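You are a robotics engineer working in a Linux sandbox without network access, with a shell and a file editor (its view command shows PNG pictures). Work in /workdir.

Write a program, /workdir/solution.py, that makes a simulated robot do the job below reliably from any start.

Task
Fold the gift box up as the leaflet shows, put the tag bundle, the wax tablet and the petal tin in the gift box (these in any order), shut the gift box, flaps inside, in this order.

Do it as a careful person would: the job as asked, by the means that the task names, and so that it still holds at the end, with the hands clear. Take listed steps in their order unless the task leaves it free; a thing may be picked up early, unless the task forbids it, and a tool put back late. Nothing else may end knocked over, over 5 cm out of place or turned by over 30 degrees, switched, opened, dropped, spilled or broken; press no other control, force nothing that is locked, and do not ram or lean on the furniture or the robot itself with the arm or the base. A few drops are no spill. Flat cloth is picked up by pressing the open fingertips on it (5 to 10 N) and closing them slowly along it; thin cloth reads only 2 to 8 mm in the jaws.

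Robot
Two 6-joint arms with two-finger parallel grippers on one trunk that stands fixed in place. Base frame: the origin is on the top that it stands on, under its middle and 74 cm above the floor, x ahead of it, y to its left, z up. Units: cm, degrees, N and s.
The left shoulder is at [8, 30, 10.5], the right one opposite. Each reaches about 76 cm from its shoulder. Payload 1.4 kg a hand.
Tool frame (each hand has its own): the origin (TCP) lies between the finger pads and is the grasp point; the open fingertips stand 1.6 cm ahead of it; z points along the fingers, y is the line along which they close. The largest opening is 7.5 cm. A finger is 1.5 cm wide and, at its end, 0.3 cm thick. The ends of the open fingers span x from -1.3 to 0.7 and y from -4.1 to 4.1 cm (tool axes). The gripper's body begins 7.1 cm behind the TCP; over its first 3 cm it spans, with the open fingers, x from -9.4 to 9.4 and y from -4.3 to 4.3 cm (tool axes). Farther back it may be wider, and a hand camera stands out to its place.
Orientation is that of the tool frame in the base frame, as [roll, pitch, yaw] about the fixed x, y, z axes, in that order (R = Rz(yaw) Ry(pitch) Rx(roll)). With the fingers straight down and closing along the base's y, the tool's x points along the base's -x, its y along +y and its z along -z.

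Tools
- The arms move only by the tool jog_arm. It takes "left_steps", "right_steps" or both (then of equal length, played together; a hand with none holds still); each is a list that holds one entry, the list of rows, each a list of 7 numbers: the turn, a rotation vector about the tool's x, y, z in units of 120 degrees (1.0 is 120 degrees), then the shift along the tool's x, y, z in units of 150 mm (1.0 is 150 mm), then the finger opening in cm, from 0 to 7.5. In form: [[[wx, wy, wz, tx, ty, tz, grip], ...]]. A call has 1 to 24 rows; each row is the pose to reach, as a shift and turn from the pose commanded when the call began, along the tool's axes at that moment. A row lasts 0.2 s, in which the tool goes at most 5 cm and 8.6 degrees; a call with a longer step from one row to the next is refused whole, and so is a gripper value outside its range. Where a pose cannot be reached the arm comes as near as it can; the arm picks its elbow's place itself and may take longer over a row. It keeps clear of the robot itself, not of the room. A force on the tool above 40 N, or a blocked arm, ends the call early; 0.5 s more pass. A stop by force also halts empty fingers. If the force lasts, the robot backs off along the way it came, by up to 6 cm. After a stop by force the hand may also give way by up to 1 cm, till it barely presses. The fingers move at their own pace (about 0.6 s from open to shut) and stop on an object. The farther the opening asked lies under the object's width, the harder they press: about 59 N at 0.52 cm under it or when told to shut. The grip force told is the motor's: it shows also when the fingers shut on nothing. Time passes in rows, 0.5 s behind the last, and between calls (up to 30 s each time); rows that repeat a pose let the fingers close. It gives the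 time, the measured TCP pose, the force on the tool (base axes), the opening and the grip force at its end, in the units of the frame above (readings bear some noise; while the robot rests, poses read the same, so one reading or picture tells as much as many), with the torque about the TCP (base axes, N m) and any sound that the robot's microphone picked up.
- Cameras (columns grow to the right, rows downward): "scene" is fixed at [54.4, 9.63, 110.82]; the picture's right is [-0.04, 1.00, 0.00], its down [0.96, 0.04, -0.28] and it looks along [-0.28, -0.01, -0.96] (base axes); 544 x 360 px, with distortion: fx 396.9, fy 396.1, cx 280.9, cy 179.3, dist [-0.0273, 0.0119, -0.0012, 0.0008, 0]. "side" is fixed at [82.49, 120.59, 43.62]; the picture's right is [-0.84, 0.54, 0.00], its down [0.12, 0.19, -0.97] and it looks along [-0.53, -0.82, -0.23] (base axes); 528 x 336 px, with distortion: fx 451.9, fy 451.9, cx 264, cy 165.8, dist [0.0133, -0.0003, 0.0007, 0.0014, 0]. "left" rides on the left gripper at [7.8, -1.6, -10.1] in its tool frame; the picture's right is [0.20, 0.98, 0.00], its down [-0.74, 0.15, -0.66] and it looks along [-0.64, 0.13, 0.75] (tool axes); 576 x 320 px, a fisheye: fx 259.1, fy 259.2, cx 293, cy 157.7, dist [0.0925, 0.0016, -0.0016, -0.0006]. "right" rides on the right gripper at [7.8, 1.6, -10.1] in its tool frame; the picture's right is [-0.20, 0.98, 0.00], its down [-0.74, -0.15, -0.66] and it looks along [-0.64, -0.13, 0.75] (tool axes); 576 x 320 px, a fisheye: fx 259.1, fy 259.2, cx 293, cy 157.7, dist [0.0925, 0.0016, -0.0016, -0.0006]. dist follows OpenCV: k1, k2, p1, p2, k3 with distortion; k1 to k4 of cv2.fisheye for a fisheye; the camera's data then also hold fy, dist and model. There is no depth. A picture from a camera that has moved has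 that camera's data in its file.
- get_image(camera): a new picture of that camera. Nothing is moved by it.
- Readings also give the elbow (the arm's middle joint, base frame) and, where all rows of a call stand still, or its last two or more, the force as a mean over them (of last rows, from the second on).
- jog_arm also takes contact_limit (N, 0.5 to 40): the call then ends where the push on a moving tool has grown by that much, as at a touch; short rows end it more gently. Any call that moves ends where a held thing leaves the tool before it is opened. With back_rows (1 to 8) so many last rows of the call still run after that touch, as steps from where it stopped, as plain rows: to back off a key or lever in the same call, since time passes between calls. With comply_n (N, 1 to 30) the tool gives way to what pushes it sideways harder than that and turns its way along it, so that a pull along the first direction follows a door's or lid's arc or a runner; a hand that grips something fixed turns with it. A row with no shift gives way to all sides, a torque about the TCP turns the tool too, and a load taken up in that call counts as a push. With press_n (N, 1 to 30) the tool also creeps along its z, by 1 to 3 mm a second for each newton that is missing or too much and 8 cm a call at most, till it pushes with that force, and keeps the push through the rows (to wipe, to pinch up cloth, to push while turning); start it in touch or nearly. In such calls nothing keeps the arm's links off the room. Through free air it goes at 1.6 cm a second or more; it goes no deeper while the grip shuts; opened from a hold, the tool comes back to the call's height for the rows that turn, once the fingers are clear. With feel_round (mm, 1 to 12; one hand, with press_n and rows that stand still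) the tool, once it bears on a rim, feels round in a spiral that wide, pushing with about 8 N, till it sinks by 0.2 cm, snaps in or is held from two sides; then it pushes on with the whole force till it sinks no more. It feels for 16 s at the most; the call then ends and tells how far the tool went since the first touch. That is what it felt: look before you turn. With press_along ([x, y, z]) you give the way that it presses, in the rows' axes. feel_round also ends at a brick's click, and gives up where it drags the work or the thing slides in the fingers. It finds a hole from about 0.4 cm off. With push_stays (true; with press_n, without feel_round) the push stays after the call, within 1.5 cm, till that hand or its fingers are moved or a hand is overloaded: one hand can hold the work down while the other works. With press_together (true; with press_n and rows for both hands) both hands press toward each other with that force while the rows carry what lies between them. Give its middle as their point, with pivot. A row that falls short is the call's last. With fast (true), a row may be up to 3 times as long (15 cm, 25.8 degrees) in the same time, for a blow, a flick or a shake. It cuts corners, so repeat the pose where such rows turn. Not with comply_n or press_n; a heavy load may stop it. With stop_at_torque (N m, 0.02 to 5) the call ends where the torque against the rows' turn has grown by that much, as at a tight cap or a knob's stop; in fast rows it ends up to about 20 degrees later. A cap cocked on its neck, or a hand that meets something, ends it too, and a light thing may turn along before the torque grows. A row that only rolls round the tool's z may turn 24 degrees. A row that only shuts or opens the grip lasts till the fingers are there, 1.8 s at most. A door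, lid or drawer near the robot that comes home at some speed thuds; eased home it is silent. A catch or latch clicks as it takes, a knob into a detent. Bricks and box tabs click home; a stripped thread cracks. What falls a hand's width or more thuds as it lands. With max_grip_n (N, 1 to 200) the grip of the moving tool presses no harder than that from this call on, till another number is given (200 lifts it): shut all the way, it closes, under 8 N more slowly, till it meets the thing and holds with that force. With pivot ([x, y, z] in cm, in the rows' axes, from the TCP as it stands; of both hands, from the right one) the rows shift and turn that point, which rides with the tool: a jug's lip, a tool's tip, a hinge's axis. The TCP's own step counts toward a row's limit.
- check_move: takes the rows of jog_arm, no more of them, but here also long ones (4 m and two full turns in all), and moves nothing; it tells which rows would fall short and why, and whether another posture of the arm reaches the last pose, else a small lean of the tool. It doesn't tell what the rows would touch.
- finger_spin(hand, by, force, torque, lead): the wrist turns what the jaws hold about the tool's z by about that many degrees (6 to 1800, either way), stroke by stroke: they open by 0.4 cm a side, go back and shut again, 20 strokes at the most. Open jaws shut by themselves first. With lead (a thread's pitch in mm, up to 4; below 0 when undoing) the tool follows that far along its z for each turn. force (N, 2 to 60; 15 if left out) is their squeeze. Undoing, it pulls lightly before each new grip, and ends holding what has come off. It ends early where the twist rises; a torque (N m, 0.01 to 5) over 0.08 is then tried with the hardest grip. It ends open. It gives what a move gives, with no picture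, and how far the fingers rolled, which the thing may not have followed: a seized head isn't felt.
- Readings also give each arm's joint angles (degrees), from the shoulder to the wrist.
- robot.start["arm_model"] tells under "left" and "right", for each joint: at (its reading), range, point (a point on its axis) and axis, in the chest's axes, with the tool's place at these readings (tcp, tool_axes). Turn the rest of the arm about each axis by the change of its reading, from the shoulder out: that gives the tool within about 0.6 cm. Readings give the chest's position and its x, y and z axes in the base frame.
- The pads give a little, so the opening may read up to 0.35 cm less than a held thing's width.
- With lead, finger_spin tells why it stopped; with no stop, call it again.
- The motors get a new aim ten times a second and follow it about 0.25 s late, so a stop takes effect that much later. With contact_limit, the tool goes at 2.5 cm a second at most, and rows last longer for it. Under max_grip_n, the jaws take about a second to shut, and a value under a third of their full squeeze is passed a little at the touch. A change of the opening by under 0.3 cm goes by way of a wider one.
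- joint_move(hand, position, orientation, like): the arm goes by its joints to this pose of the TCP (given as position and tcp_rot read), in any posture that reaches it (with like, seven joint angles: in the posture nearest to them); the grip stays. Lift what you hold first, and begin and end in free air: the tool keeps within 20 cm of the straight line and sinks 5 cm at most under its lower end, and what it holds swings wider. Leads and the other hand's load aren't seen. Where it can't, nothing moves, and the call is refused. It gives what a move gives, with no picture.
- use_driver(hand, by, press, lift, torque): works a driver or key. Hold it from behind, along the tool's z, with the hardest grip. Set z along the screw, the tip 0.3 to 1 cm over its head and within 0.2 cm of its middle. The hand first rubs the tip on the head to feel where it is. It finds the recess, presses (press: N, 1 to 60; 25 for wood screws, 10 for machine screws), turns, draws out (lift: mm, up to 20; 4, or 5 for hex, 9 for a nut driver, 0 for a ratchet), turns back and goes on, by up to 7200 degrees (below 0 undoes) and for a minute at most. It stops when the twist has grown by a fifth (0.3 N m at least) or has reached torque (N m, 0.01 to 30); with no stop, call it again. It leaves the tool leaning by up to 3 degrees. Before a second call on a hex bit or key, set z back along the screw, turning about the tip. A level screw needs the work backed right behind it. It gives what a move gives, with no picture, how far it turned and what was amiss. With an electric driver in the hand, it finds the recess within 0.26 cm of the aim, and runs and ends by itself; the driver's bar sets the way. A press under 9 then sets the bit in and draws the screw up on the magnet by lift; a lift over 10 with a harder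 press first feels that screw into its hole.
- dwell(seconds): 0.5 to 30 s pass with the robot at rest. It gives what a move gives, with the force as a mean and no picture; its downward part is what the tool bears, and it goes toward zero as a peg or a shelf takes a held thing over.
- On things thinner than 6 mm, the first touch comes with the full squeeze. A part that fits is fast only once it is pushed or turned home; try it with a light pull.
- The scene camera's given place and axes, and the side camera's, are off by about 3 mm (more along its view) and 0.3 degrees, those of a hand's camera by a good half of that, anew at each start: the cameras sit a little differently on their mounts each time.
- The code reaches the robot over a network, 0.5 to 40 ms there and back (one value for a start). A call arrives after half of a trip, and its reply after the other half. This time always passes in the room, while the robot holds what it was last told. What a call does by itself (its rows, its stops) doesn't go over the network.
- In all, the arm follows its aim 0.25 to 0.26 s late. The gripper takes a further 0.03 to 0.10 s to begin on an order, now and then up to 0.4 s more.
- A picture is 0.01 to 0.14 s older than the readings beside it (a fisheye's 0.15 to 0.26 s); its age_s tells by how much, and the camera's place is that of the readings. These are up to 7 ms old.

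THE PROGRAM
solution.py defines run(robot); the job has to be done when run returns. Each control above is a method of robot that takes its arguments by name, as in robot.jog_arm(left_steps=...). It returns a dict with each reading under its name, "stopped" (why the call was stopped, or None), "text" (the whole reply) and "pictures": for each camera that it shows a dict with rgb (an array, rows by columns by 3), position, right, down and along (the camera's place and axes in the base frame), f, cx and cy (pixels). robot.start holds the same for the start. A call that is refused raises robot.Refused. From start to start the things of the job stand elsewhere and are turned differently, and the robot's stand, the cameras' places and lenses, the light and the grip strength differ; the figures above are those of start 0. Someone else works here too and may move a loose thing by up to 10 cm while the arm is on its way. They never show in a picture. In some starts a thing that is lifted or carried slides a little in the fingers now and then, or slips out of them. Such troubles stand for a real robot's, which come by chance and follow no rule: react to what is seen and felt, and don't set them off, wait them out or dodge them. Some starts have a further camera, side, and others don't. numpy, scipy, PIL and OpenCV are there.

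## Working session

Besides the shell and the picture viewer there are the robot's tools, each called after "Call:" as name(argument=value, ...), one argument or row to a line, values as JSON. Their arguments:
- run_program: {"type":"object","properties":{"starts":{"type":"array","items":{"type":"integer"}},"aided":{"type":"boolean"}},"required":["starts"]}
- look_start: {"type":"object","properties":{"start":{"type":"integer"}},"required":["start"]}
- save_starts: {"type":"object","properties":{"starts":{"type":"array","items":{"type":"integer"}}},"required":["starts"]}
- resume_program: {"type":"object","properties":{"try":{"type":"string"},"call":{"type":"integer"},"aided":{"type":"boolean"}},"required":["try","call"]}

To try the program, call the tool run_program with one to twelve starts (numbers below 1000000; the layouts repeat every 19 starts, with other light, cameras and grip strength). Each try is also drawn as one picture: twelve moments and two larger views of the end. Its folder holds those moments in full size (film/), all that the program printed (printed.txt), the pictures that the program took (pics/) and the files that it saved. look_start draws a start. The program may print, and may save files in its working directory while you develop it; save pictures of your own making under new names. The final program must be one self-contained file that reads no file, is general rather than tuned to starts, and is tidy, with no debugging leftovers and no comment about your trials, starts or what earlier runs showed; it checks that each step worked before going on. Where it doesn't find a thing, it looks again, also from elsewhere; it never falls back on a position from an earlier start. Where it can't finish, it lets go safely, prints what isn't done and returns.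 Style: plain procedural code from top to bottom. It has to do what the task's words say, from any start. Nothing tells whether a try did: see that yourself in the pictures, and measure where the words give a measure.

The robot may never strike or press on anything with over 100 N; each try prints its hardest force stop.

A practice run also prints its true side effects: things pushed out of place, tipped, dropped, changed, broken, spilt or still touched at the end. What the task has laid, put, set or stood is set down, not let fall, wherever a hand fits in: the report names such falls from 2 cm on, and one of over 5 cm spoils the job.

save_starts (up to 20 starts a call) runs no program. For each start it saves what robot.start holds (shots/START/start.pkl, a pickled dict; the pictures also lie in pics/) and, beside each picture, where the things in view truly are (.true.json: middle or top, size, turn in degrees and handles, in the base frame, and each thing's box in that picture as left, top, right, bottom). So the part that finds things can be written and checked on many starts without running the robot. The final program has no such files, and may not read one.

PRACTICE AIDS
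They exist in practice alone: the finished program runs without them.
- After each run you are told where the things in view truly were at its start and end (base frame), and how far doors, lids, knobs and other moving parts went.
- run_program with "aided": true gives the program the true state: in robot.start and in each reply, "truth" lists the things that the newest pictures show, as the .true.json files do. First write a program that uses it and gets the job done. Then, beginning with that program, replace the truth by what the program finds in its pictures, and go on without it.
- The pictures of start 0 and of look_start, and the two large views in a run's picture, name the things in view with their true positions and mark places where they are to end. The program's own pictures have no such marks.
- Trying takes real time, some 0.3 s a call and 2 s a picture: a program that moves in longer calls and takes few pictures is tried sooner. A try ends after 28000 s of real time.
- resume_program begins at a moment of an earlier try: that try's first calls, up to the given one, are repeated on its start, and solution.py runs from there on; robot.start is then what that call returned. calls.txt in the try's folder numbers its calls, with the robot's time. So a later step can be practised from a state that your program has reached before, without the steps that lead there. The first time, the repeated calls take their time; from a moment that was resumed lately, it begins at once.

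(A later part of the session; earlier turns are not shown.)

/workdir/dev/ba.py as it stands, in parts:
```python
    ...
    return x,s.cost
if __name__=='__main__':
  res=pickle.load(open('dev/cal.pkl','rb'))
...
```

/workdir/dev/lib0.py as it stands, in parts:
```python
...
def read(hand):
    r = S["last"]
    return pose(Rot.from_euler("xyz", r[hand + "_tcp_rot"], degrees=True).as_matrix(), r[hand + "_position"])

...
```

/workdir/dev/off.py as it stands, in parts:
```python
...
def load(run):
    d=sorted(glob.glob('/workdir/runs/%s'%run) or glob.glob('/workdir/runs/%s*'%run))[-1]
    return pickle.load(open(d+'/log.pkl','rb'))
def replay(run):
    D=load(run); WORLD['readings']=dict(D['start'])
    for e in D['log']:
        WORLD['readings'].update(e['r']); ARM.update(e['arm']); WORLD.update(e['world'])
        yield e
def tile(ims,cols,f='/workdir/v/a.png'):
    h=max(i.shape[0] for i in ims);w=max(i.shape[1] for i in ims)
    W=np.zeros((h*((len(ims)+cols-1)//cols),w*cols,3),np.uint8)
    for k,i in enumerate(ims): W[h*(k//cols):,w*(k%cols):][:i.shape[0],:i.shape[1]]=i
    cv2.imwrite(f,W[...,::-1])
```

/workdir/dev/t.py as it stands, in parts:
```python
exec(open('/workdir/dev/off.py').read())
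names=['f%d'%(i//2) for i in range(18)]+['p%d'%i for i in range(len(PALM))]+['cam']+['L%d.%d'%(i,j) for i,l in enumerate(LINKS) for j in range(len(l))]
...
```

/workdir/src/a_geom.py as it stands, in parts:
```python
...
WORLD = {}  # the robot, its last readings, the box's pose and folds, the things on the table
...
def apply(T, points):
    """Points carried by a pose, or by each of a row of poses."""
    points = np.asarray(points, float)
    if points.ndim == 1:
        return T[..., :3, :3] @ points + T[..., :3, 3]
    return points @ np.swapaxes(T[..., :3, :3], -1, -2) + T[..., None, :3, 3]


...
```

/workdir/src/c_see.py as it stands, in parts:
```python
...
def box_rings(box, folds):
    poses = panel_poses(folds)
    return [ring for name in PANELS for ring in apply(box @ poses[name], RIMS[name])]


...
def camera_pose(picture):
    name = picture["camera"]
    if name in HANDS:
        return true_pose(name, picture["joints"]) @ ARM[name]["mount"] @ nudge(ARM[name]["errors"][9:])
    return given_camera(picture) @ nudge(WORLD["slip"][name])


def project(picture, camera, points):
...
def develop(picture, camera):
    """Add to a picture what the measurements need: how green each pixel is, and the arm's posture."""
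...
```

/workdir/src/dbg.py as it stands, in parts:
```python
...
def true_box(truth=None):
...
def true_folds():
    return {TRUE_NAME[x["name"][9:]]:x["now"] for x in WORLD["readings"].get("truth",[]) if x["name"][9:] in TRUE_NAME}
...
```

```bash
cd /workdir && cat dev/off.py && cat src/c_see.py && python3 - <<'E'
import pickle
L=pickle.load(open('runs/045_start0/log.pkl','rb'))
for e in L['log']:
    if 258<=e['n']<=292:
        t={x['name']:x for x in e['r'].get('truth',[])}
        print(e['n'],e['world']['folds']['back'],t.get('gift box back wall',{}).get('now'),list(e['r'].get('pictures',{})), e['r'].get('left_width'))
E
```

```text
# offline helpers: exec the sources, load runs
import glob,pickle,json,os,sys
for f in ['a_geom','b_arm','c_see']+[os.path.basename(x)[:-3] for x in sorted(glob.glob('/workdir/src/[d-m]_*.py'))]+['dbg']:
    exec(compile(open('/workdir/src/%s.py'%f).read(),f,'exec'))
def load(run):
    d=sorted(glob.glob('/workdir/runs/%s'%run) or glob.glob('/workdir/runs/%s*'%run))[-1]
    return pickle.load(open(d+'/log.pkl','rb'))
def replay(run):
    D=load(run); WORLD['readings']=dict(D['start'])
    for e in D['log']:
        WORLD['readings'].update(e['r']); ARM.update(e['arm']); WORLD.update(e['world'])
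        yield e
def tile(ims,cols,f='/workdir/v/a.png'):
    h=max(i.shape[0] for i in ims);w=max(i.shape[1] for i in ims)
    W=np.zeros((h*((len(ims)+cols-1)//cols),w*cols,3),np.uint8)
    for k,i in enumerate(ims): W[h*(k//cols):,w*(k%cols):][:i.shape[0],:i.shape[1]]=i
    cv2.imwrite(f,W[...,::-1])

# ---------------------------------------------------------------- the box and the cameras

# The box's frame: origin under the middle of its floor, x to the front wall, y to the left side, z up.
CARD = 0.3
FRONT, FLANK, HEIGHT = 6.25, 9.15, 4.3
THINGS = {"tag bundle": (8.0, 4.8, 1.6), "wax tablet": (6.2, 3.8, 1.6), "petal tin": (4.6, 4.6, 1.7)}


def mirrored(half):
    return half + [(x, -y) for x, y in half[::-1]]


def cut_pattern():
    """For each panel: its parent, a point and the direction of its crease, and its outline when flat."""
    panels = {
        "floor": (None, (0, 0), (1, 0), mirrored([(FRONT, FLANK), (-FRONT, FLANK)])),
        "front": ("floor", (FRONT, 0), (0, -1), mirrored([(10.55, 9.3), (FRONT, 9.3)])),
        "top": ("front", (10.55, 0), (0, -1), mirrored([(11.25, 8.85), (10.55, 8.85)])),
        "inner": ("top", (11.25, 0), (0, -1),
                  mirrored([(15.22, 3.4), (15.5, 3.6), (15.5, 6.5), (15.22, 6.7), (15.22, 8.65), (11.25, 8.85)])),
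        "back": ("floor", (-FRONT, 0), (0, 1), mirrored([(-FRONT, 9.3), (-10.55, 9.3)])),
        "lid": ("back", (-10.55, 0), (0, 1), mirrored([(-10.55, 8.7), (-22.1, 8.7)])),
        "flap": ("lid", (-22.1, 0), (0, 1), mirrored([(-22.1, 8.1), (-25.48, 7.0)])),
    }
    for s in (1, -1):
        for name, parent, point, axis, outline in (
            ("side", "floor", (0, FLANK * s), (s, 0), [(5.9, FLANK), (5.9, 13.45), (-5.9, 13.45), (-5.9, FLANK)]),
            ("front ear", ("side", s), (5.9, 0), (0, -1), [(11.4, 9.6), (11.4, 12.2), (9.5, 13.2), (5.9, 13.2), (5.9, 9.6)]),
            ("back ear", ("side", s), (-5.9, 0), (0, 1), [(-5.9, 9.6), (-5.9, 13.2), (-9, 13.2), (-10.8, 12.2), (-10.8, 9.6)]),
            ("wing", "lid", (0, 8.7 * s), (s, 0),
             [(-11.1, 8.7), (-11.8, 10.1), (-13.3, 11.35), (-15.2, 12.08), (-20.1, 12.08), (-21.25, 8.7)]),
        ):
            panels[name, s] = (parent, point, axis, [(x, y * s) for x, y in outline])
    return panels


PANELS = cut_pattern()


def panel_poses(folds):
    poses = {None: np.eye(4)}
    for name, (parent, point, axis, _) in PANELS.items():
        poses[name] = poses[parent] @ about([*point, CARD / 2], [*axis, 0], folds.get(name, 0))
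    return poses


def panel_rim(outline, spacing=0.35):
    """Points round a flat panel, on its lower and then on its upper face."""
    outline = np.array(outline, float)
    ring = np.vstack([np.linspace(a, b, max(1, int(np.linalg.norm(b - a) / spacing)), endpoint=False)
                      for a, b in zip(outline, np.roll(outline, -1, 0))])
    return np.array([np.c_[ring, np.full(len(ring), z)] for z in (0, CARD)])


def panel_grid(outline):
    """Points all over a flat panel."""
    grid = np.stack(np.meshgrid(*map(np.arange, np.min(outline, 0), np.max(outline, 0), (0.7, 0.7))), -1).reshape(-1, 2)
    inside = [point for point in grid if cv2.pointPolygonTest(np.float32(outline), tuple(point), False) > 0]
    return np.array([[x, y, CARD / 2] for x, y in [*inside, *panel_rim(outline)[0, :, :2]]])


RIMS = {name: panel_rim(panel[3]) for name, panel in PANELS.items()}
GRIDS = {name: panel_grid(panel[3]) for name, panel in PANELS.items()}


def box_rings(box, folds):
    poses = panel_poses(folds)
    return [ring for name in PANELS for ring in apply(box @ poses[name], RIMS[name])]


def given_camera(picture):
    R = np.column_stack([picture["right"], picture["down"], picture["along"]])
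    return pose(Rotation.from_matrix(R).as_matrix(), picture["position"])


def camera_pose(picture):
    name = picture["camera"]
    if name in HANDS:
        return true_pose(name, picture["joints"]) @ ARM[name]["mount"] @ nudge(ARM[name]["errors"][9:])
    return given_camera(picture) @ nudge(WORLD["slip"][name])


def project(picture, camera, points):
    c = (np.asarray(points, float) - camera[:3, 3]) @ camera[:3, :3]
    k = picture.get("dist", np.zeros(5))
    if picture.get("model") == "fisheye":
        r = np.hypot(c[..., 0], c[..., 1]) + 1e-9
        t = np.arctan2(r, c[..., 2])
        t2 = np.minimum(t * t, 2.5)
        scale = t * (1 + t2 * (k[0] + t2 * (k[1] + t2 * (k[2] + t2 * k[3])))) / r
        x, y = c[..., 0] * scale, c[..., 1] * scale
    else:
        a, b = c[..., 0] / c[..., 2], c[..., 1] / c[..., 2]
        r2 = np.minimum(a * a + b * b, 2.0)
        scale = 1 + r2 * (k[0] + r2 * (k[1] + r2 * k[4]))
        x = a * scale + 2 * k[2] * a * b + k[3] * (r2 + 2 * a * a)
        y = b * scale + k[2] * (r2 + 2 * b * b) + 2 * k[3] * a * b
    return np.stack([picture["f"] * x + picture["cx"], picture.get("fy", picture["f"]) * y + picture["cy"]], -1)


def sample(image, pixels):
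    pixels = pixels.astype(np.float32)
    return cv2.remap(image, pixels[..., 0], pixels[..., 1], cv2.INTER_LINEAR, borderMode=cv2.BORDER_CONSTANT)


def develop(picture, camera):
    """Add to a picture what the measurements need: how green each pixel is, and the arm's posture."""
    smooth = cv2.GaussianBlur(picture["rgb"].astype(np.float32), (0, 0), 0.7)
    green = (smooth[..., 1] - smooth[..., 0]) / (smooth[..., 1] + smooth[..., 0] + 12)
    level = np.median(green[green > 0.12]) if (green > 0.12).any() else 1.0
    picture = dict(picture, camera=camera, smooth=smooth, green=np.clip(green / level, 0, 1).astype(np.float32))
    if camera in HANDS:
        tool = given_camera(picture) @ inverse(ARM[camera]["mount"])
        picture["joints"] = solve_chain(camera, tool)
    picture["clear"] = not_robot(picture)
    return picture


def not_robot(picture):
    """1 on the pixels that the robot does not hide."""
    camera, mask = camera_pose(picture), np.ones(picture["green"].shape, np.float32)
    balls = np.vstack([MAST] + [arm_balls(hand, read_joints(hand), ARM[hand]["grip"]) for hand in HANDS if hand != picture["camera"]])
    circle = turn(UP, np.arange(0, 360, 30))[:, :, 0]
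    for *centre, radius in balls:
        ray = centre - camera[:3, 3]
        if ray @ camera[:3, 2] > radius:
            ring = centre + (radius + 1.0) * circle @ facing(ray, camera[:3, 0]).T
            cv2.fillPoly(mask, [np.int32(project(picture, camera, ring))], 0)
    return mask


def look(camera):
    return develop(note(WORLD["robot"].get_image(camera=camera))["pictures"][camera], camera)


def silhouette(picture, camera, rings):
    """Which rim points lie on the box's outline in this picture, where, and the outline's normals there."""
    rows, columns = picture["green"].shape
    drawn = [project(picture, camera, ring) for ring in rings]
    mask = np.zeros((2 * rows, 2 * columns), np.uint8)
    for ring in drawn + [(a + b) / 2 for a, b in zip(drawn[::2], drawn[1::2])]:
        cv2.fillPoly(mask, [np.round(ring * 16).astype(np.int32)], 255, shift=3)
    pixels = np.vstack(drawn)
    along = np.vstack([np.roll(ring, -1, 0) - ring for ring in drawn])
    normals = along[:, ::-1] * [1, -1] / (np.linalg.norm(along, axis=1, keepdims=True) + 1e-9)
    inside = sample(mask, 2 * (pixels[:, None] + np.array([-2.5, -0.9, 0.9, 2.5])[:, None] * normals[:, None])) > 127
    outward = (inside == [True, True, False, False]).all(1)
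    inward = (inside == [False, False, True, True]).all(1)
    normals[inward] *= -1
    keep = (outward | inward) & (pixels > 6).all(1) & (pixels < [columns - 7, rows - 7]).all(1)
    return np.flatnonzero(keep), pixels[keep], normals[keep]


def find_edges(picture, camera, rings, reach):
    """Look across the expected outline, `reach` pixels each way, for the step from green to something lighter."""
    index, pixels, normals = silhouette(picture, camera, rings)
    if len(index) == 0:
        return index, pixels, normals
    offsets = np.arange(-reach - 3, reach + 3.01, 0.5)
    lines = pixels[:, None] + offsets[:, None] * normals[:, None]
    green, colour, offsets = sample(picture["green"], lines), sample(picture["smooth"], lines), offsets[6:-6]
    contrast = np.linalg.norm(colour[:, 7:-5] - colour[:, 5:-7], axis=2)
    is_edge = (green[:, :-12] - green[:, 12:] > 0.5) & (colour[:, 12:].sum(2) > colour[:, :-12].sum(2))
    score = is_edge * contrast * np.exp(-0.5 * (offsets / reach) ** 2)
    best, each = np.clip(score.argmax(1), 1, len(offsets) - 2), np.arange(len(index))
    a, b, c = contrast[each, best - 1], contrast[each, best], contrast[each, best + 1]
    offset = offsets[best] + 0.5 * np.clip(0.5 * (a - c) / np.minimum(a - 2 * b + c, -1e-3), -1, 1)
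    found = score.max(1) > 6
    return index[found], (pixels + offset[:, None] * normals)[found], normals[found]


def fit_outline(pictures, adopt, guess, prior, spread, reaches):
    """Tune values till the box's outline lies on its edges in the pictures. adopt(values) gives the box's rings."""
    values = np.array(guess, float)

    def misses(x):
        points = np.vstack(adopt(x))
        return np.concatenate([((project(picture, camera_pose(picture), points[index]) - pixels) * normals).sum(1)
                               for picture, (index, pixels, normals) in zip(pictures, edges)])

    for reach in reaches:
        rings = adopt(values)
        edges = [find_edges(p, camera_pose(p), rings, reach if p["camera"] in HANDS else max(2, reach // 3)) for p in pictures]
        miss = misses(values)
        J = np.array([(misses(values + 0.01 * e) - miss) / 0.01 for e in np.eye(len(values))]).T
        change = np.zeros(len(values))
        for _ in range(5):
            weight = 0.25 / (1 + ((miss + J @ change) / (reach / 4)) ** 2) ** 2 * (3 / reach) ** 2
            H = J.T @ (J * weight[:, None]) + np.diag(spread ** -2.0)
            change = -np.linalg.solve(H, J.T @ (weight * miss) + (values - prior) / spread ** 2)
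        values += change
    adopt(values)
    return values, np.sqrt(np.diag(np.linalg.inv(H))), int((np.abs(miss + J @ change) < 1.2).sum())


def blank_template(scale):
    """The flat blank from above, `scale` pixels a cm: 1 on the card, -1 in a band round it. Its origin is at the middle."""
    size = int(32 * scale)
    card = np.zeros((2 * size + 1, 2 * size + 1), np.uint8)
    for panel in PANELS.values():
        cv2.fillPoly(card, [np.round((np.array(panel[3]) * scale + size) * 16).astype(np.int32)], 1, shift=4)
    band = cv2.distanceTransform(1 - card, cv2.DIST_L2, 3) < 3 * scale
    return (2.0 * card - band).astype(np.float32), size


def evidence(picture):
    """1 where the picture shows card, -1 where it shows something else, 0 where a dark hand may hide either."""
    light = picture["smooth"].sum(2)
    is_card = picture["green"] > 0.5
    lighter = light > (np.median(light[is_card]) if is_card.any() else 0)
    return np.where(is_card, 1.0, -1.0 * lighter).astype(np.float32)


def search_blank(picture):
    """Place and heading of the flat blank in a picture from above, and how well it matches."""
    x, y = np.meshgrid(np.arange(-32, 80, 0.5), np.arange(-70, 70, 0.5))
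    above = sample(evidence(picture), project(picture, camera_pose(picture), np.stack([x, y, 0 * x + CARD], -1)))
    template, size = blank_template(2)
    best = (-np.inf, None)
    for yaw in range(-180, 180, 3):
        turned = cv2.warpAffine(template, cv2.getRotationMatrix2D((size, size), -yaw, 1), template.shape)
        _, score, _, (i, j) = cv2.minMaxLoc(cv2.matchTemplate(above, turned, cv2.TM_CCORR))
        if score > best[0]:
            best = (score, np.array([x[0, i + size], y[j + size, 0], yaw]))
    return best[1], best[0] / np.abs(template).sum()


def rough_wrist_offsets(hand, pictures):
    """The wrist's offsets that lay the blank best over its area in the pictures."""
    template, size = blank_template(1)
    j, i = np.nonzero(template)
    points, signs = apply(WORLD["box"], np.c_[i - size, j - size, 0 * i + CARD]), template[j, i]
    maps = [cv2.GaussianBlur(evidence(p), (0, 0), 4) for p in pictures]

    def overlap(offsets):
        set_errors(hand, np.r_[0, 0, 0, offsets, np.zeros(9)])
        seen = [sample(m, project(p, camera_pose(p), points)[None])[0] for p, m in zip(pictures, maps)]
        return sum(s @ signs / (np.abs(s).sum() + 1) for s in seen)

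    best = np.zeros(3)
    for stride in (4, 4, 2, 2, 1, 1, 0.5):
        best = max((best + stride * (np.array(d) - 1) for d in np.ndindex(3, 3, 3)), key=overlap)
    return np.r_[0, 0, 0, best, np.zeros(9)]


ERROR_SPREAD = np.r_[0.4, 0.4, 0.4, 4, 2, 4, [0.35] * 3, [0.15] * 6]


def fit_calibration(pictures):
    """Find both arms' errors, the scene camera's slip and the blank's pose from pictures of the flat blank."""
    def adopt(x):
        set_errors("left", x[:15])
        set_errors("right", x[15:30])
        WORLD["slip"]["scene"] = x[30:36]
        WORLD["box"] = on_table(*x[36:])
        return box_rings(WORLD["box"], {})

    place = np.r_[WORLD["box"][:2, 3], yaw_of(WORLD["box"])]
    rough = [rough_wrist_offsets(hand, [p for p in pictures if p["camera"] == hand]) for hand in HANDS]
    spread = np.r_[ERROR_SPREAD, ERROR_SPREAD, 0.3, 0.3, 0.6, [0.3] * 3, 3, 3, 5]
    return fit_outline(pictures, adopt, np.r_[rough[0], rough[1], np.zeros(6), place], np.r_[np.zeros(36), place],
                       spread, (24, 16, 12, 8, 5, 3, 3))

def from_above(picture, image, frame, xs, ys):
    """An image of the picture, resampled on a grid of a frame's x-y plane."""
    x, y = np.meshgrid(xs, ys)
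    return sample(image, project(picture, camera_pose(picture), apply(frame, np.stack([x, y, 0 * x], -1))))


def find_table(picture):
    """The table's front edge as a frame whose x points off the table, and whether floor is seen beyond each of its sides."""
    grid = np.arange(-80, 80.01, 0.25)
    colour = from_above(picture, picture["smooth"], np.eye(4), grid, grid)
    card = from_above(picture, picture["green"], np.eye(4), grid, grid) > 0.2
    tint = (colour[..., 0] - colour[..., 2]) / (colour[..., 0] + colour[..., 2] + 10)
    around = (cv2.dilate(np.uint8(card), np.ones((41, 41))) > 0) & ~card
    usable = cv2.erode(~card * from_above(picture, picture["clear"], np.eye(4), grid, grid), np.ones((3, 3)))
    unlike = np.clip((tint - np.median(tint[around])) / 0.16, 0, 1)
    maps = np.float32(np.dstack([usable * unlike, usable * (1 - unlike)]))

    def turned(yaw):
        return cv2.warpAffine(maps, cv2.getRotationMatrix2D((len(grid) // 2,) * 2, float(yaw), 1), maps.shape[:2])

    def edge_at(yaw, width):
        floor, top = np.moveaxis(turned(yaw), 2, 0)
        steps = (top[:, :-2 * width] * floor[:, 2 * width:] - floor[:, :-2 * width] * top[:, 2 * width:]).sum(0)
        steps[grid[width:-width] < max(15, heading(yaw) @ WORLD["box"][:3, 3] - 5)] = 0
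        return steps.max(), yaw, grid[width + steps.argmax()]

    yaw = max(edge_at(yaw_of(WORLD["box"]) + change, 5) for change in range(-60, 61, 2))[1]
    _, yaw, distance = max(edge_at(yaw + change, 2) for change in np.arange(-2.5, 2.6, 0.25))
    floor = turned(yaw)[:, (grid > distance - 45) & (grid < distance - 3), 0] > 0.8
    is_open = {s: floor[s * grid > 25].sum() / 16 > 180 for s in (1, -1)}
    distance -= 2.5 * max(0, heading(yaw) @ picture["position"] - distance) / picture["position"][2]
    return on_table(*distance * heading(yaw)[:2], yaw), is_open
258 0.0 81.6 [] 1.03
259 0.0 83.0 [] 0.99
260 0.0 40.4 [] 0.87
261 0.0 40.2 [] 2.78
262 0.0 40.2 [] 2.78
263 0.0 40.2 ['left'] None
264 0.0 None [] 2.78
265 48 None ['scene'] None
266 40.2 40.2 [] 2.78
267 40.2 40.2 [] 3.99
268 40.2 40.2 [] 3.99
269 40.2 40.2 ['left'] None
270 40.2 40.2 ['right'] None
271 40.2 40.2 [] 3.99
272 40.2 26.6 [] 4.01
273 40.2 29.9 [] 0.0
274 40.2 29.0 [] 0.0
275 40.2 32.8 [] 0.0
276 40.2 33.1 [] 0.0
277 40.2 33.1 [] 0.0
278 40.2 33.1 ['left'] None
279 40.2 33.1 ['right'] None
280 40.2 33.1 [] 0.0
281 40.2 33.1 [] 0.0
282 40.2 None [] 0.0
283 40.2 None ['scene'] None
284 33.1 33.1 [] 0.0
285 33.1 33.1 [] 4.01
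286 33.1 33.1 ['left'] None
287 33.1 33.1 ['right'] None
288 33.1 33.1 [] 4.01
289 33.1 29.0 [] 4.01
290 33.1 32.0 [] 0.0
291 33.1 32.0 [] 0.0
292 33.1 32.0 [] 0.0
```

```bash
cd /workdir && cat > dev/ovl.py <<'E'
# ovl.py RUN n n n : pictures with the truth model drawn
exec(open('/workdir/dev/off.py').read())
def draw(p,box,folds,scale=1):
    im=cv2.resize(p['rgb'],None,fx=scale,fy=scale,interpolation=cv2.INTER_CUBIC); cam=camera_pose(p)
    for ring in box_rings(box,folds)[1::2]:
        px=(project(p,cam,ring)+0.5)*scale-0.5
        cv2.polylines(im,[np.int32(px*8)],True,(255,0,255),1,cv2.LINE_AA,3)
    return im
if __name__=='__main__':
    ns=[int(a) for a in sys.argv[2:]]; ims=[]; F={}
    for e in replay(sys.argv[1]):
        F.update(true_folds())
        if e['n'] in ns:
            for c,p in e['r']['pictures'].items():
                p=develop(p,c); ims.append(draw(p,true_box(),{**WORLD['folds'],**F}))
    tile(ims,2)
E
python3 dev/ovl.py 045 269 270 286 287; ls runs/045_start0/film | head -20
```

```text
00_0s.png
01_24s.png
02_62s.png
03_102s.png
04_131s.png
05_196s.png
06_303s.png
07_406s.png
08_516s.png
09_612s.png
10_763s.png
11_851s.png
```

View /workdir/v/a.png

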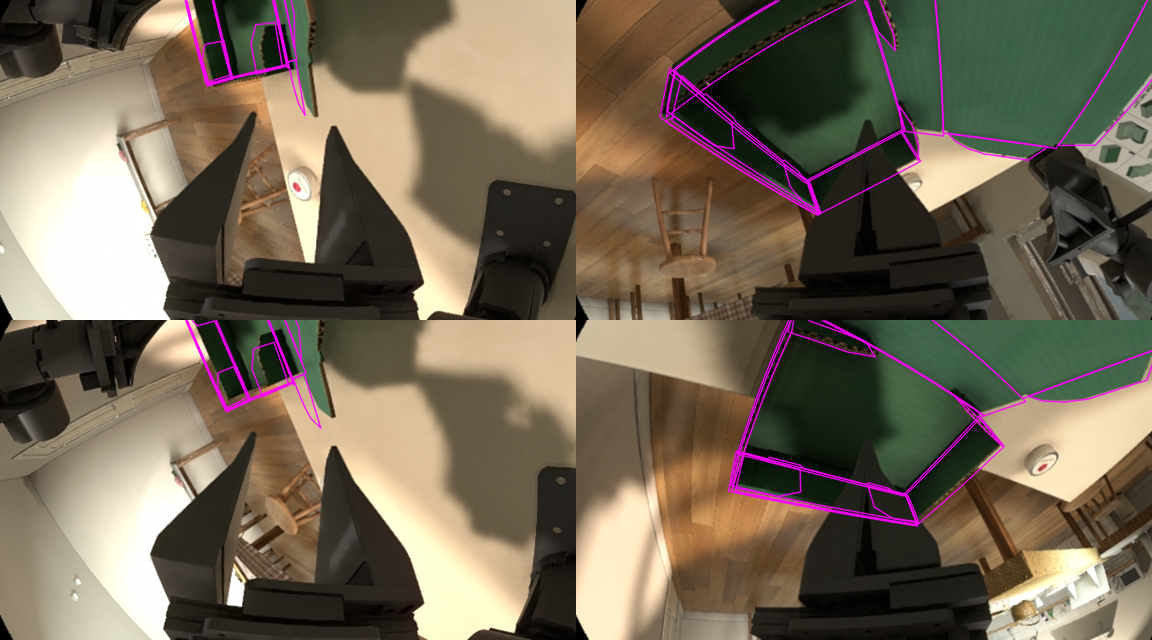

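```bash
cd /workdir && ls runs | tail -14 && python3 - <<'E'
exec(open('/workdir/dev/off.py').read())
for r in ['038','039','040','042','044_start0','044_start2','044_start3','044_start5','045']:
    D=load(r); print(r,len(D['log']),D['log'][0]['n'],[(o['pics'],[str(x) for x in o['loose']]) for o in D['obs']][:60])
E
```

```text
038_start6
039_start6
040_start6
041_start6
042_start6
043_start0
043_start2
043_start3
043_start5
044_start0
044_start2
044_start3
044_start5
045_start0
038 529 1 [([37], []), ([44, 46], ['petal tin']), ([49, 50], []), ([56, 57, 60], ['box']), ([63, 64], []), ([69, 70, 73], ['box']), ([77, 78], []), ([85, 86, 90], ["('side', 1)"]), ([93, 94], []), ([101, 102, 105], ["('side', -1)"]), ([108, 109], []), ([120, 121, 124], ["('front ear', 1)"]), ([129, 130], []), ([139, 140, 146], ["('back ear', 1)"]), ([150, 151], []), ([162, 163, 166], ["('back ear', 1)"]), ([169, 170], []), ([181, 182, 185], ["('front ear', -1)"]), ([190, 191], []), ([202, 203, 207], ["('back ear', -1)"]), ([210, 211], []), ([223, 224, 227], ['front']), ([230, 231], []), ([246, 247, 250], ['top', 'inner']), ([254, 255], []), ([273, 274, 278], ['front', 'top', 'inner']), ([281, 282], []), ([300, 301, 304], ['front', 'top', 'inner']), ([307, 308], []), ([320, 321, 324], ['front']), ([328, 329], []), ([347, 348, 352], ['front', 'top', 'inner']), ([355, 356], []), ([368, 369, 372], ['front']), ([376, 377], []), ([395, 396, 400], ['front', 'top', 'inner']), ([403, 404], []), ([409, 410, 413], ['box']), ([416, 417], []), ([424, 425, 428], ["('side', 1)"]), ([431, 432], []), ([439, 440, 443], ["('side', -1)"]), ([446, 447], []), ([459, 460, 463], ['front']), ([466, 467], []), ([485, 486, 489], ['front', 'top', 'inner']), ([492, 493], []), ([505, 506, 509], ['front']), ([512, 513], []),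 ([525, 526, 529], ['front'])]
039 248 251 [([254, 255], []), ([279, 280, 285], ['front', 'top', 'inner']), ([288, 289], []), ([319, 320, 324], ['front', 'top', 'inner']), ([326], []), ([335, 337], ['back', 'lid']), ([339], []), ([345, 347], ['box']), ([350, 351], []), ([362, 363, 366], ["('wing', 1)"]), ([370, 371], []), ([382, 383, 386], ["('wing', -1)"]), ([388], []), ([394, 396], ['box']), ([399, 400], []), ([410, 411, 414], ['flap']), ([416], []), ([421, 423], ['tag bundle']), ([425], []), ([433, 435], ['tag bundle']), ([437], []), ([445, 447], ['wax tablet']), ([449], []), ([456, 459], ['box']), ([461], []), ([469, 471], ['petal tin']), ([474, 475], []), ([494, 495, 498], ['back', 'lid'])]
040 117 387 [([388], []), ([394, 396], ['box']), ([399, 400], []), ([411, 412, 415], ['flap']), ([417], []), ([425, 427], ['tag bundle']), ([429], []), ([435, 437], ['box']), ([439], []), ([447, 450], ['wax tablet']), ([452], []), ([460, 463], ['petal tin']), ([465], []), ([471, 473], ['box']), ([476, 477], []), ([499, 500, 503], ['back', 'lid'])]
042 35 474 [([477, 478], []), ([498, 499], ['lid', 'flap']), ([503, 504, 508], ['back', 'lid'])]
044_start0 298 1 [([43, 44], []), ([50, 51, 54], ['box']), ([57, 58], []), ([65, 66, 69], ["('side', 1)"]), ([72, 73], []), ([80, 81, 84], ["('side', -1)"]), ([87, 88], []), ([99, 100, 103], ["('front ear', 1)"]), ([107, 108], []), ([119, 120, 123], ["('back ear', 1)"]), ([126, 127], []), ([138, 139, 142], ["('front ear', -1)"]), ([146, 147], []), ([154, 155], []), ([166, 167, 170], ["('back ear', -1)"]), ([173, 174], []), ([186, 187, 190], ['front', 'top']), ([193, 194], []), ([209, 210, 213], ['top', 'inner']), ([216, 217], []), ([230, 231, 235], ['front', 'top', 'inner']), ([238, 239], []), ([276, 277, 280], ['front', 'top', 'inner']), ([284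, 285], []), ([294, 295], [])]
044_start2 239 1 [([35], []), ([42, 44], ['tag bundle']), ([48, 49], []), ([55, 56, 60], ['box']), ([63, 64], []), ([71, 72, 75], ["('side', 1)"]), ([78, 79], []), ([84, 85, 88], ['box']), ([91, 92], []), ([99, 100, 103], ["('side', -1)"]), ([106, 107], []), ([118, 119, 122], ["('front ear', 1)"]), ([126, 127], []), ([138, 139, 142], ["('back ear', 1)"]), ([145, 146], []), ([157, 158, 161], ["('front ear', -1)"]), ([166, 167], []), ([174, 175, 181], ["('back ear', -1)"]), ([186, 187], []), ([194, 195, 201], ["('back ear', -1)"]), ([206, 207], []), ([213, 214, 220], ["('back ear', -1)"]), ([225, 226], []), ([232, 233, 239], ["('back ear', -1)"])]
044_start3 138 1 [([40, 41], []), ([46, 47, 50], ['box']), ([53, 54], []), ([59, 60, 63], ['box']), ([66, 67], []), ([74, 75, 78], ["('side', 1)"]), ([81, 82], []), ([89, 90, 93], ["('side', -1)"]), ([96, 97], []), ([104, 105, 108], ["('side', -1)"]), ([111, 112], []), ([119, 120, 123], ["('side', -1)"]), ([126, 127], []), ([134, 135, 138], ["('side', -1)"])]
044_start5 237 1 [([36], []), ([43, 45], ['wax tablet']), ([48, 49], []), ([54, 55, 58], ['box']), ([61, 62], []), ([67, 68, 71], ['box']), ([74, 75], []), ([82, 83, 86], ["('side', 1)"]), ([89, 90], []), ([97, 98, 101], ["('side', -1)"]), ([104, 105], []), ([116, 117, 120], ["('front ear', 1)"]), ([124, 125], []), ([136, 137, 140], ["('back ear', 1)"]), ([143, 144], []), ([155, 156, 159], ["('front ear', -1)"]), ([164, 165], []), ([172, 173, 179], ["('back ear', -1)"]), ([185, 186], []), ([193, 194, 200], ["('back ear', -1)"]), ([205, 206], []), ([212, 213, 219], ["('back ear', -1)"]), ([224, 225], []), ([231, 232, 237], ["('back ear', -1)"])]
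045 120 214 [([217, 218], []), ([247, 248, 253], ['front', 'top', 'inner']), ([255], []), ([263, 265], ['back', 'lid']), ([269, 270], []), ([278, 279, 283], ["('wing', 1)"]), ([286, 287], []), ([295, 296, 299], ["('wing', 1)"]), ([302, 303], []), ([311, 312, 315], ["('wing', 1)"]), ([319, 320], []), ([328, 329, 333], ["('wing', 1)"])]
```

```bash
cd /workdir && cat > dev/raw.py <<'E'
exec(open('/workdir/dev/off.py').read())
ns=[int(a) for a in sys.argv[2:]]; ims=[]
for e in load(sys.argv[1])['log']:
    if e['n'] in ns:
        for c,p in e['r']['pictures'].items(): ims.append(p['rgb'])
tile(ims,3)
E
python3 dev/raw.py 044_start5 82 83 86 136 137 140 155 156 159; cp v/a.png v/b.png; python3 dev/raw.py 044_start0 166 167 170 186 187 190 209 210 213
```

```text
(no output)
```

View /workdir/v/b.png

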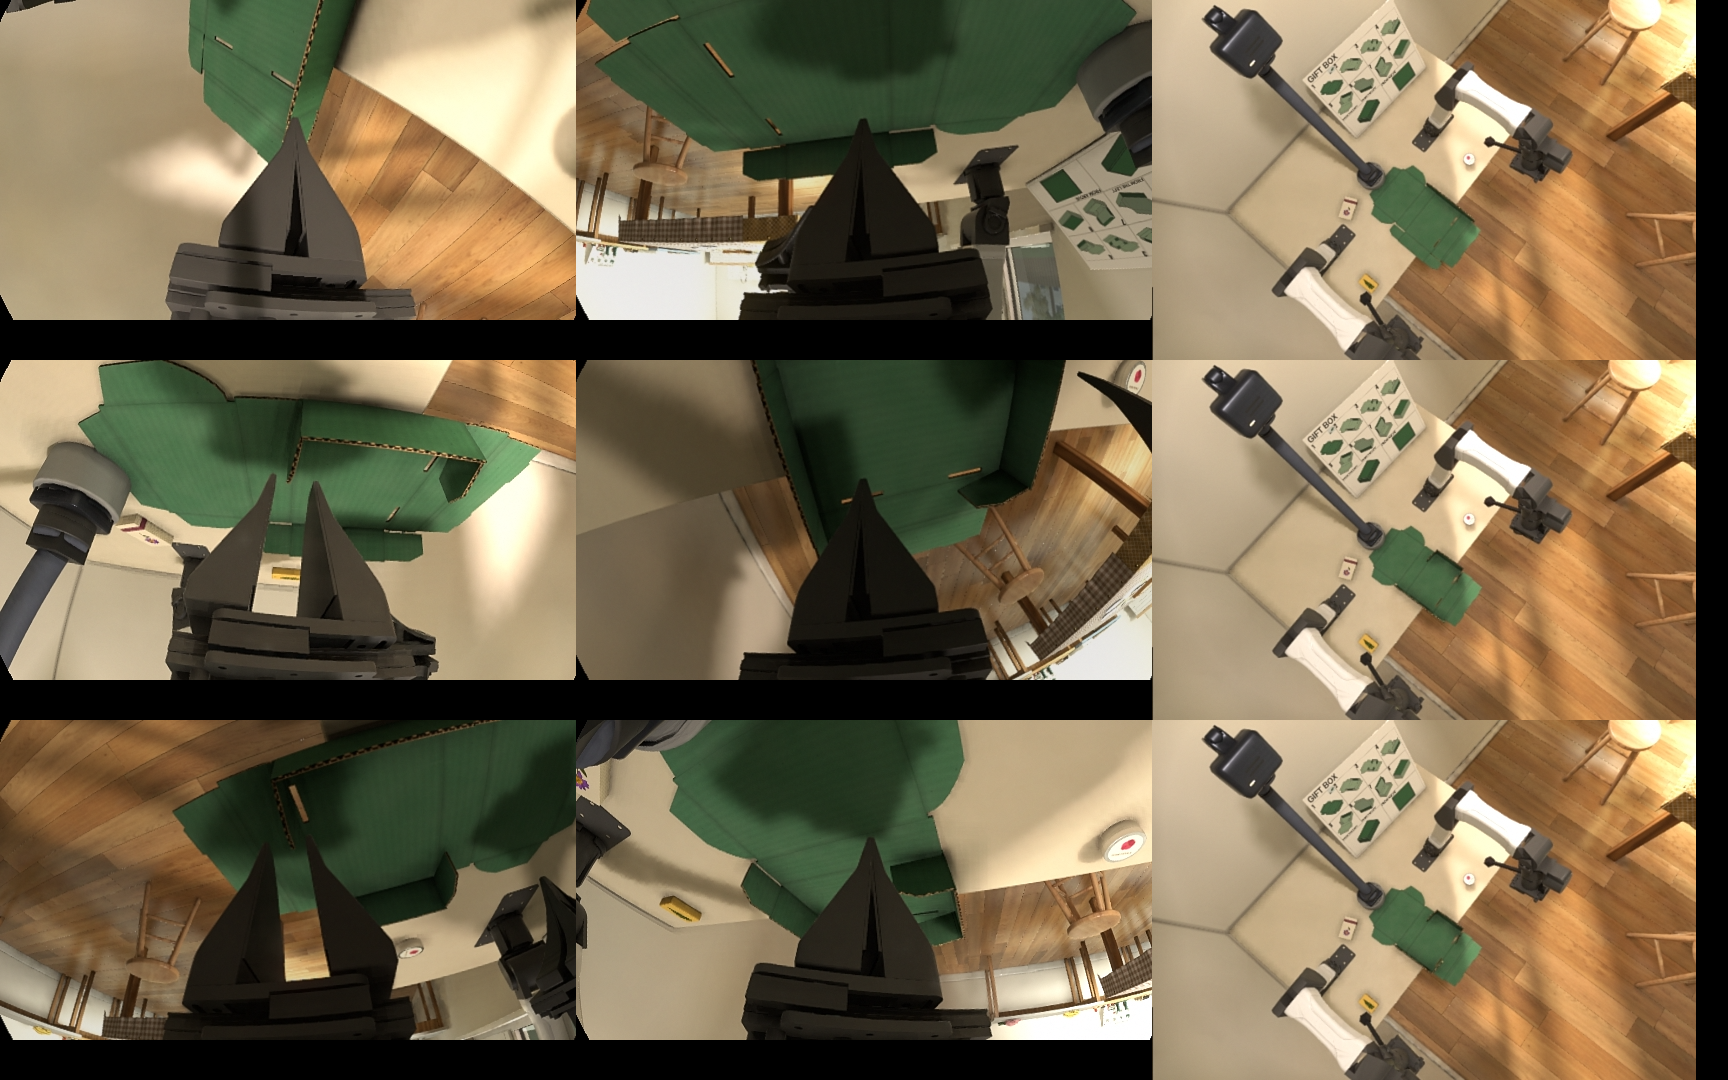

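View /workdir/v/a.png

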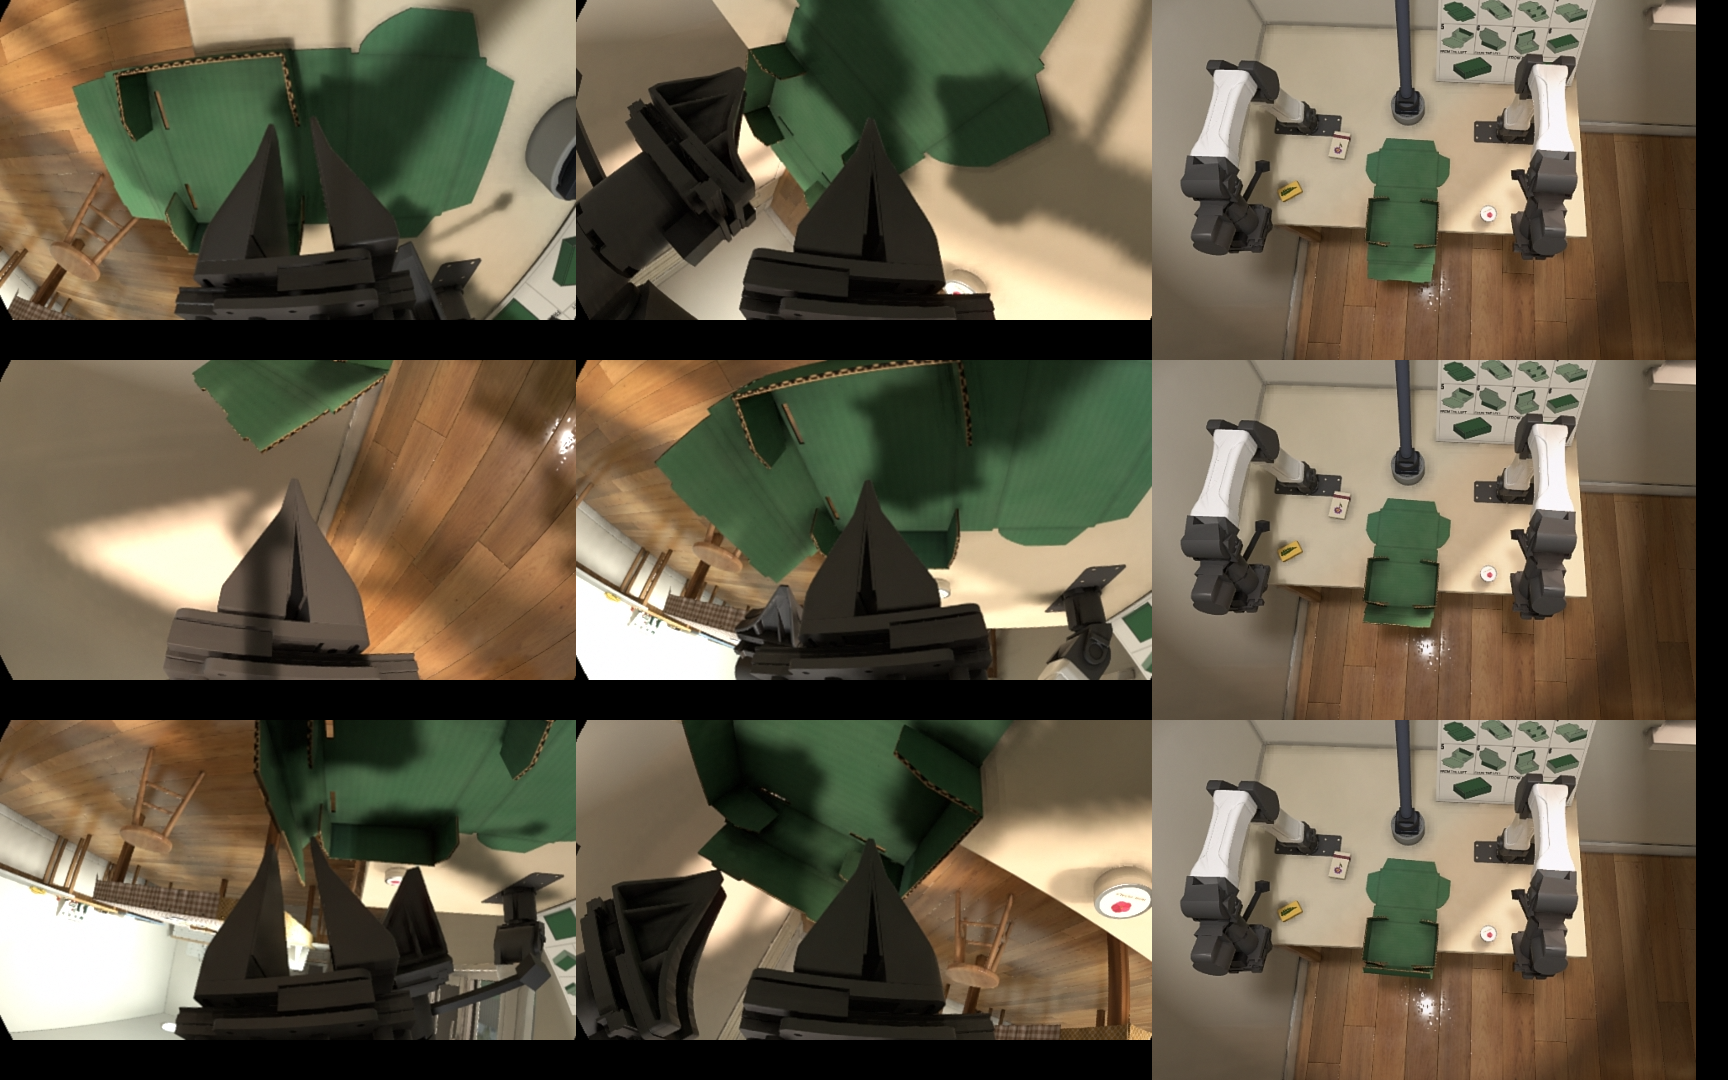

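```bash
cd /workdir && python3 - <<'E'
exec(open('/workdir/dev/off.py').read())
ims=[]
for run,ns in (('044_start5',[140]),('044_start0',[213]),('040',[415])):
  for e in replay(run):
    if e['n'] in ns:
        for c,p in e['r']['pictures'].items():
            p=develop(p,c); x,y=project(p,camera_pose(p),apply(true_box(),[-5,0,0])).astype(int)
            s=p['smooth']; g=(s[...,1]-s[...,0])/(s[...,1]+s[...,0]+12)
            for im in (p['rgb'],np.uint8(np.dstack([p['green']*255]*3)),np.uint8(np.dstack([np.clip(128+2.5*(s[...,1]-s[...,0]),0,255)]*3))):
                ims.append(cv2.resize(im[y-80:y+80,x-80:x+80],None,fx=3,fy=3,interpolation=cv2.INTER_NEAREST))
tile(ims,3)
E
```

```text
(no output)
```

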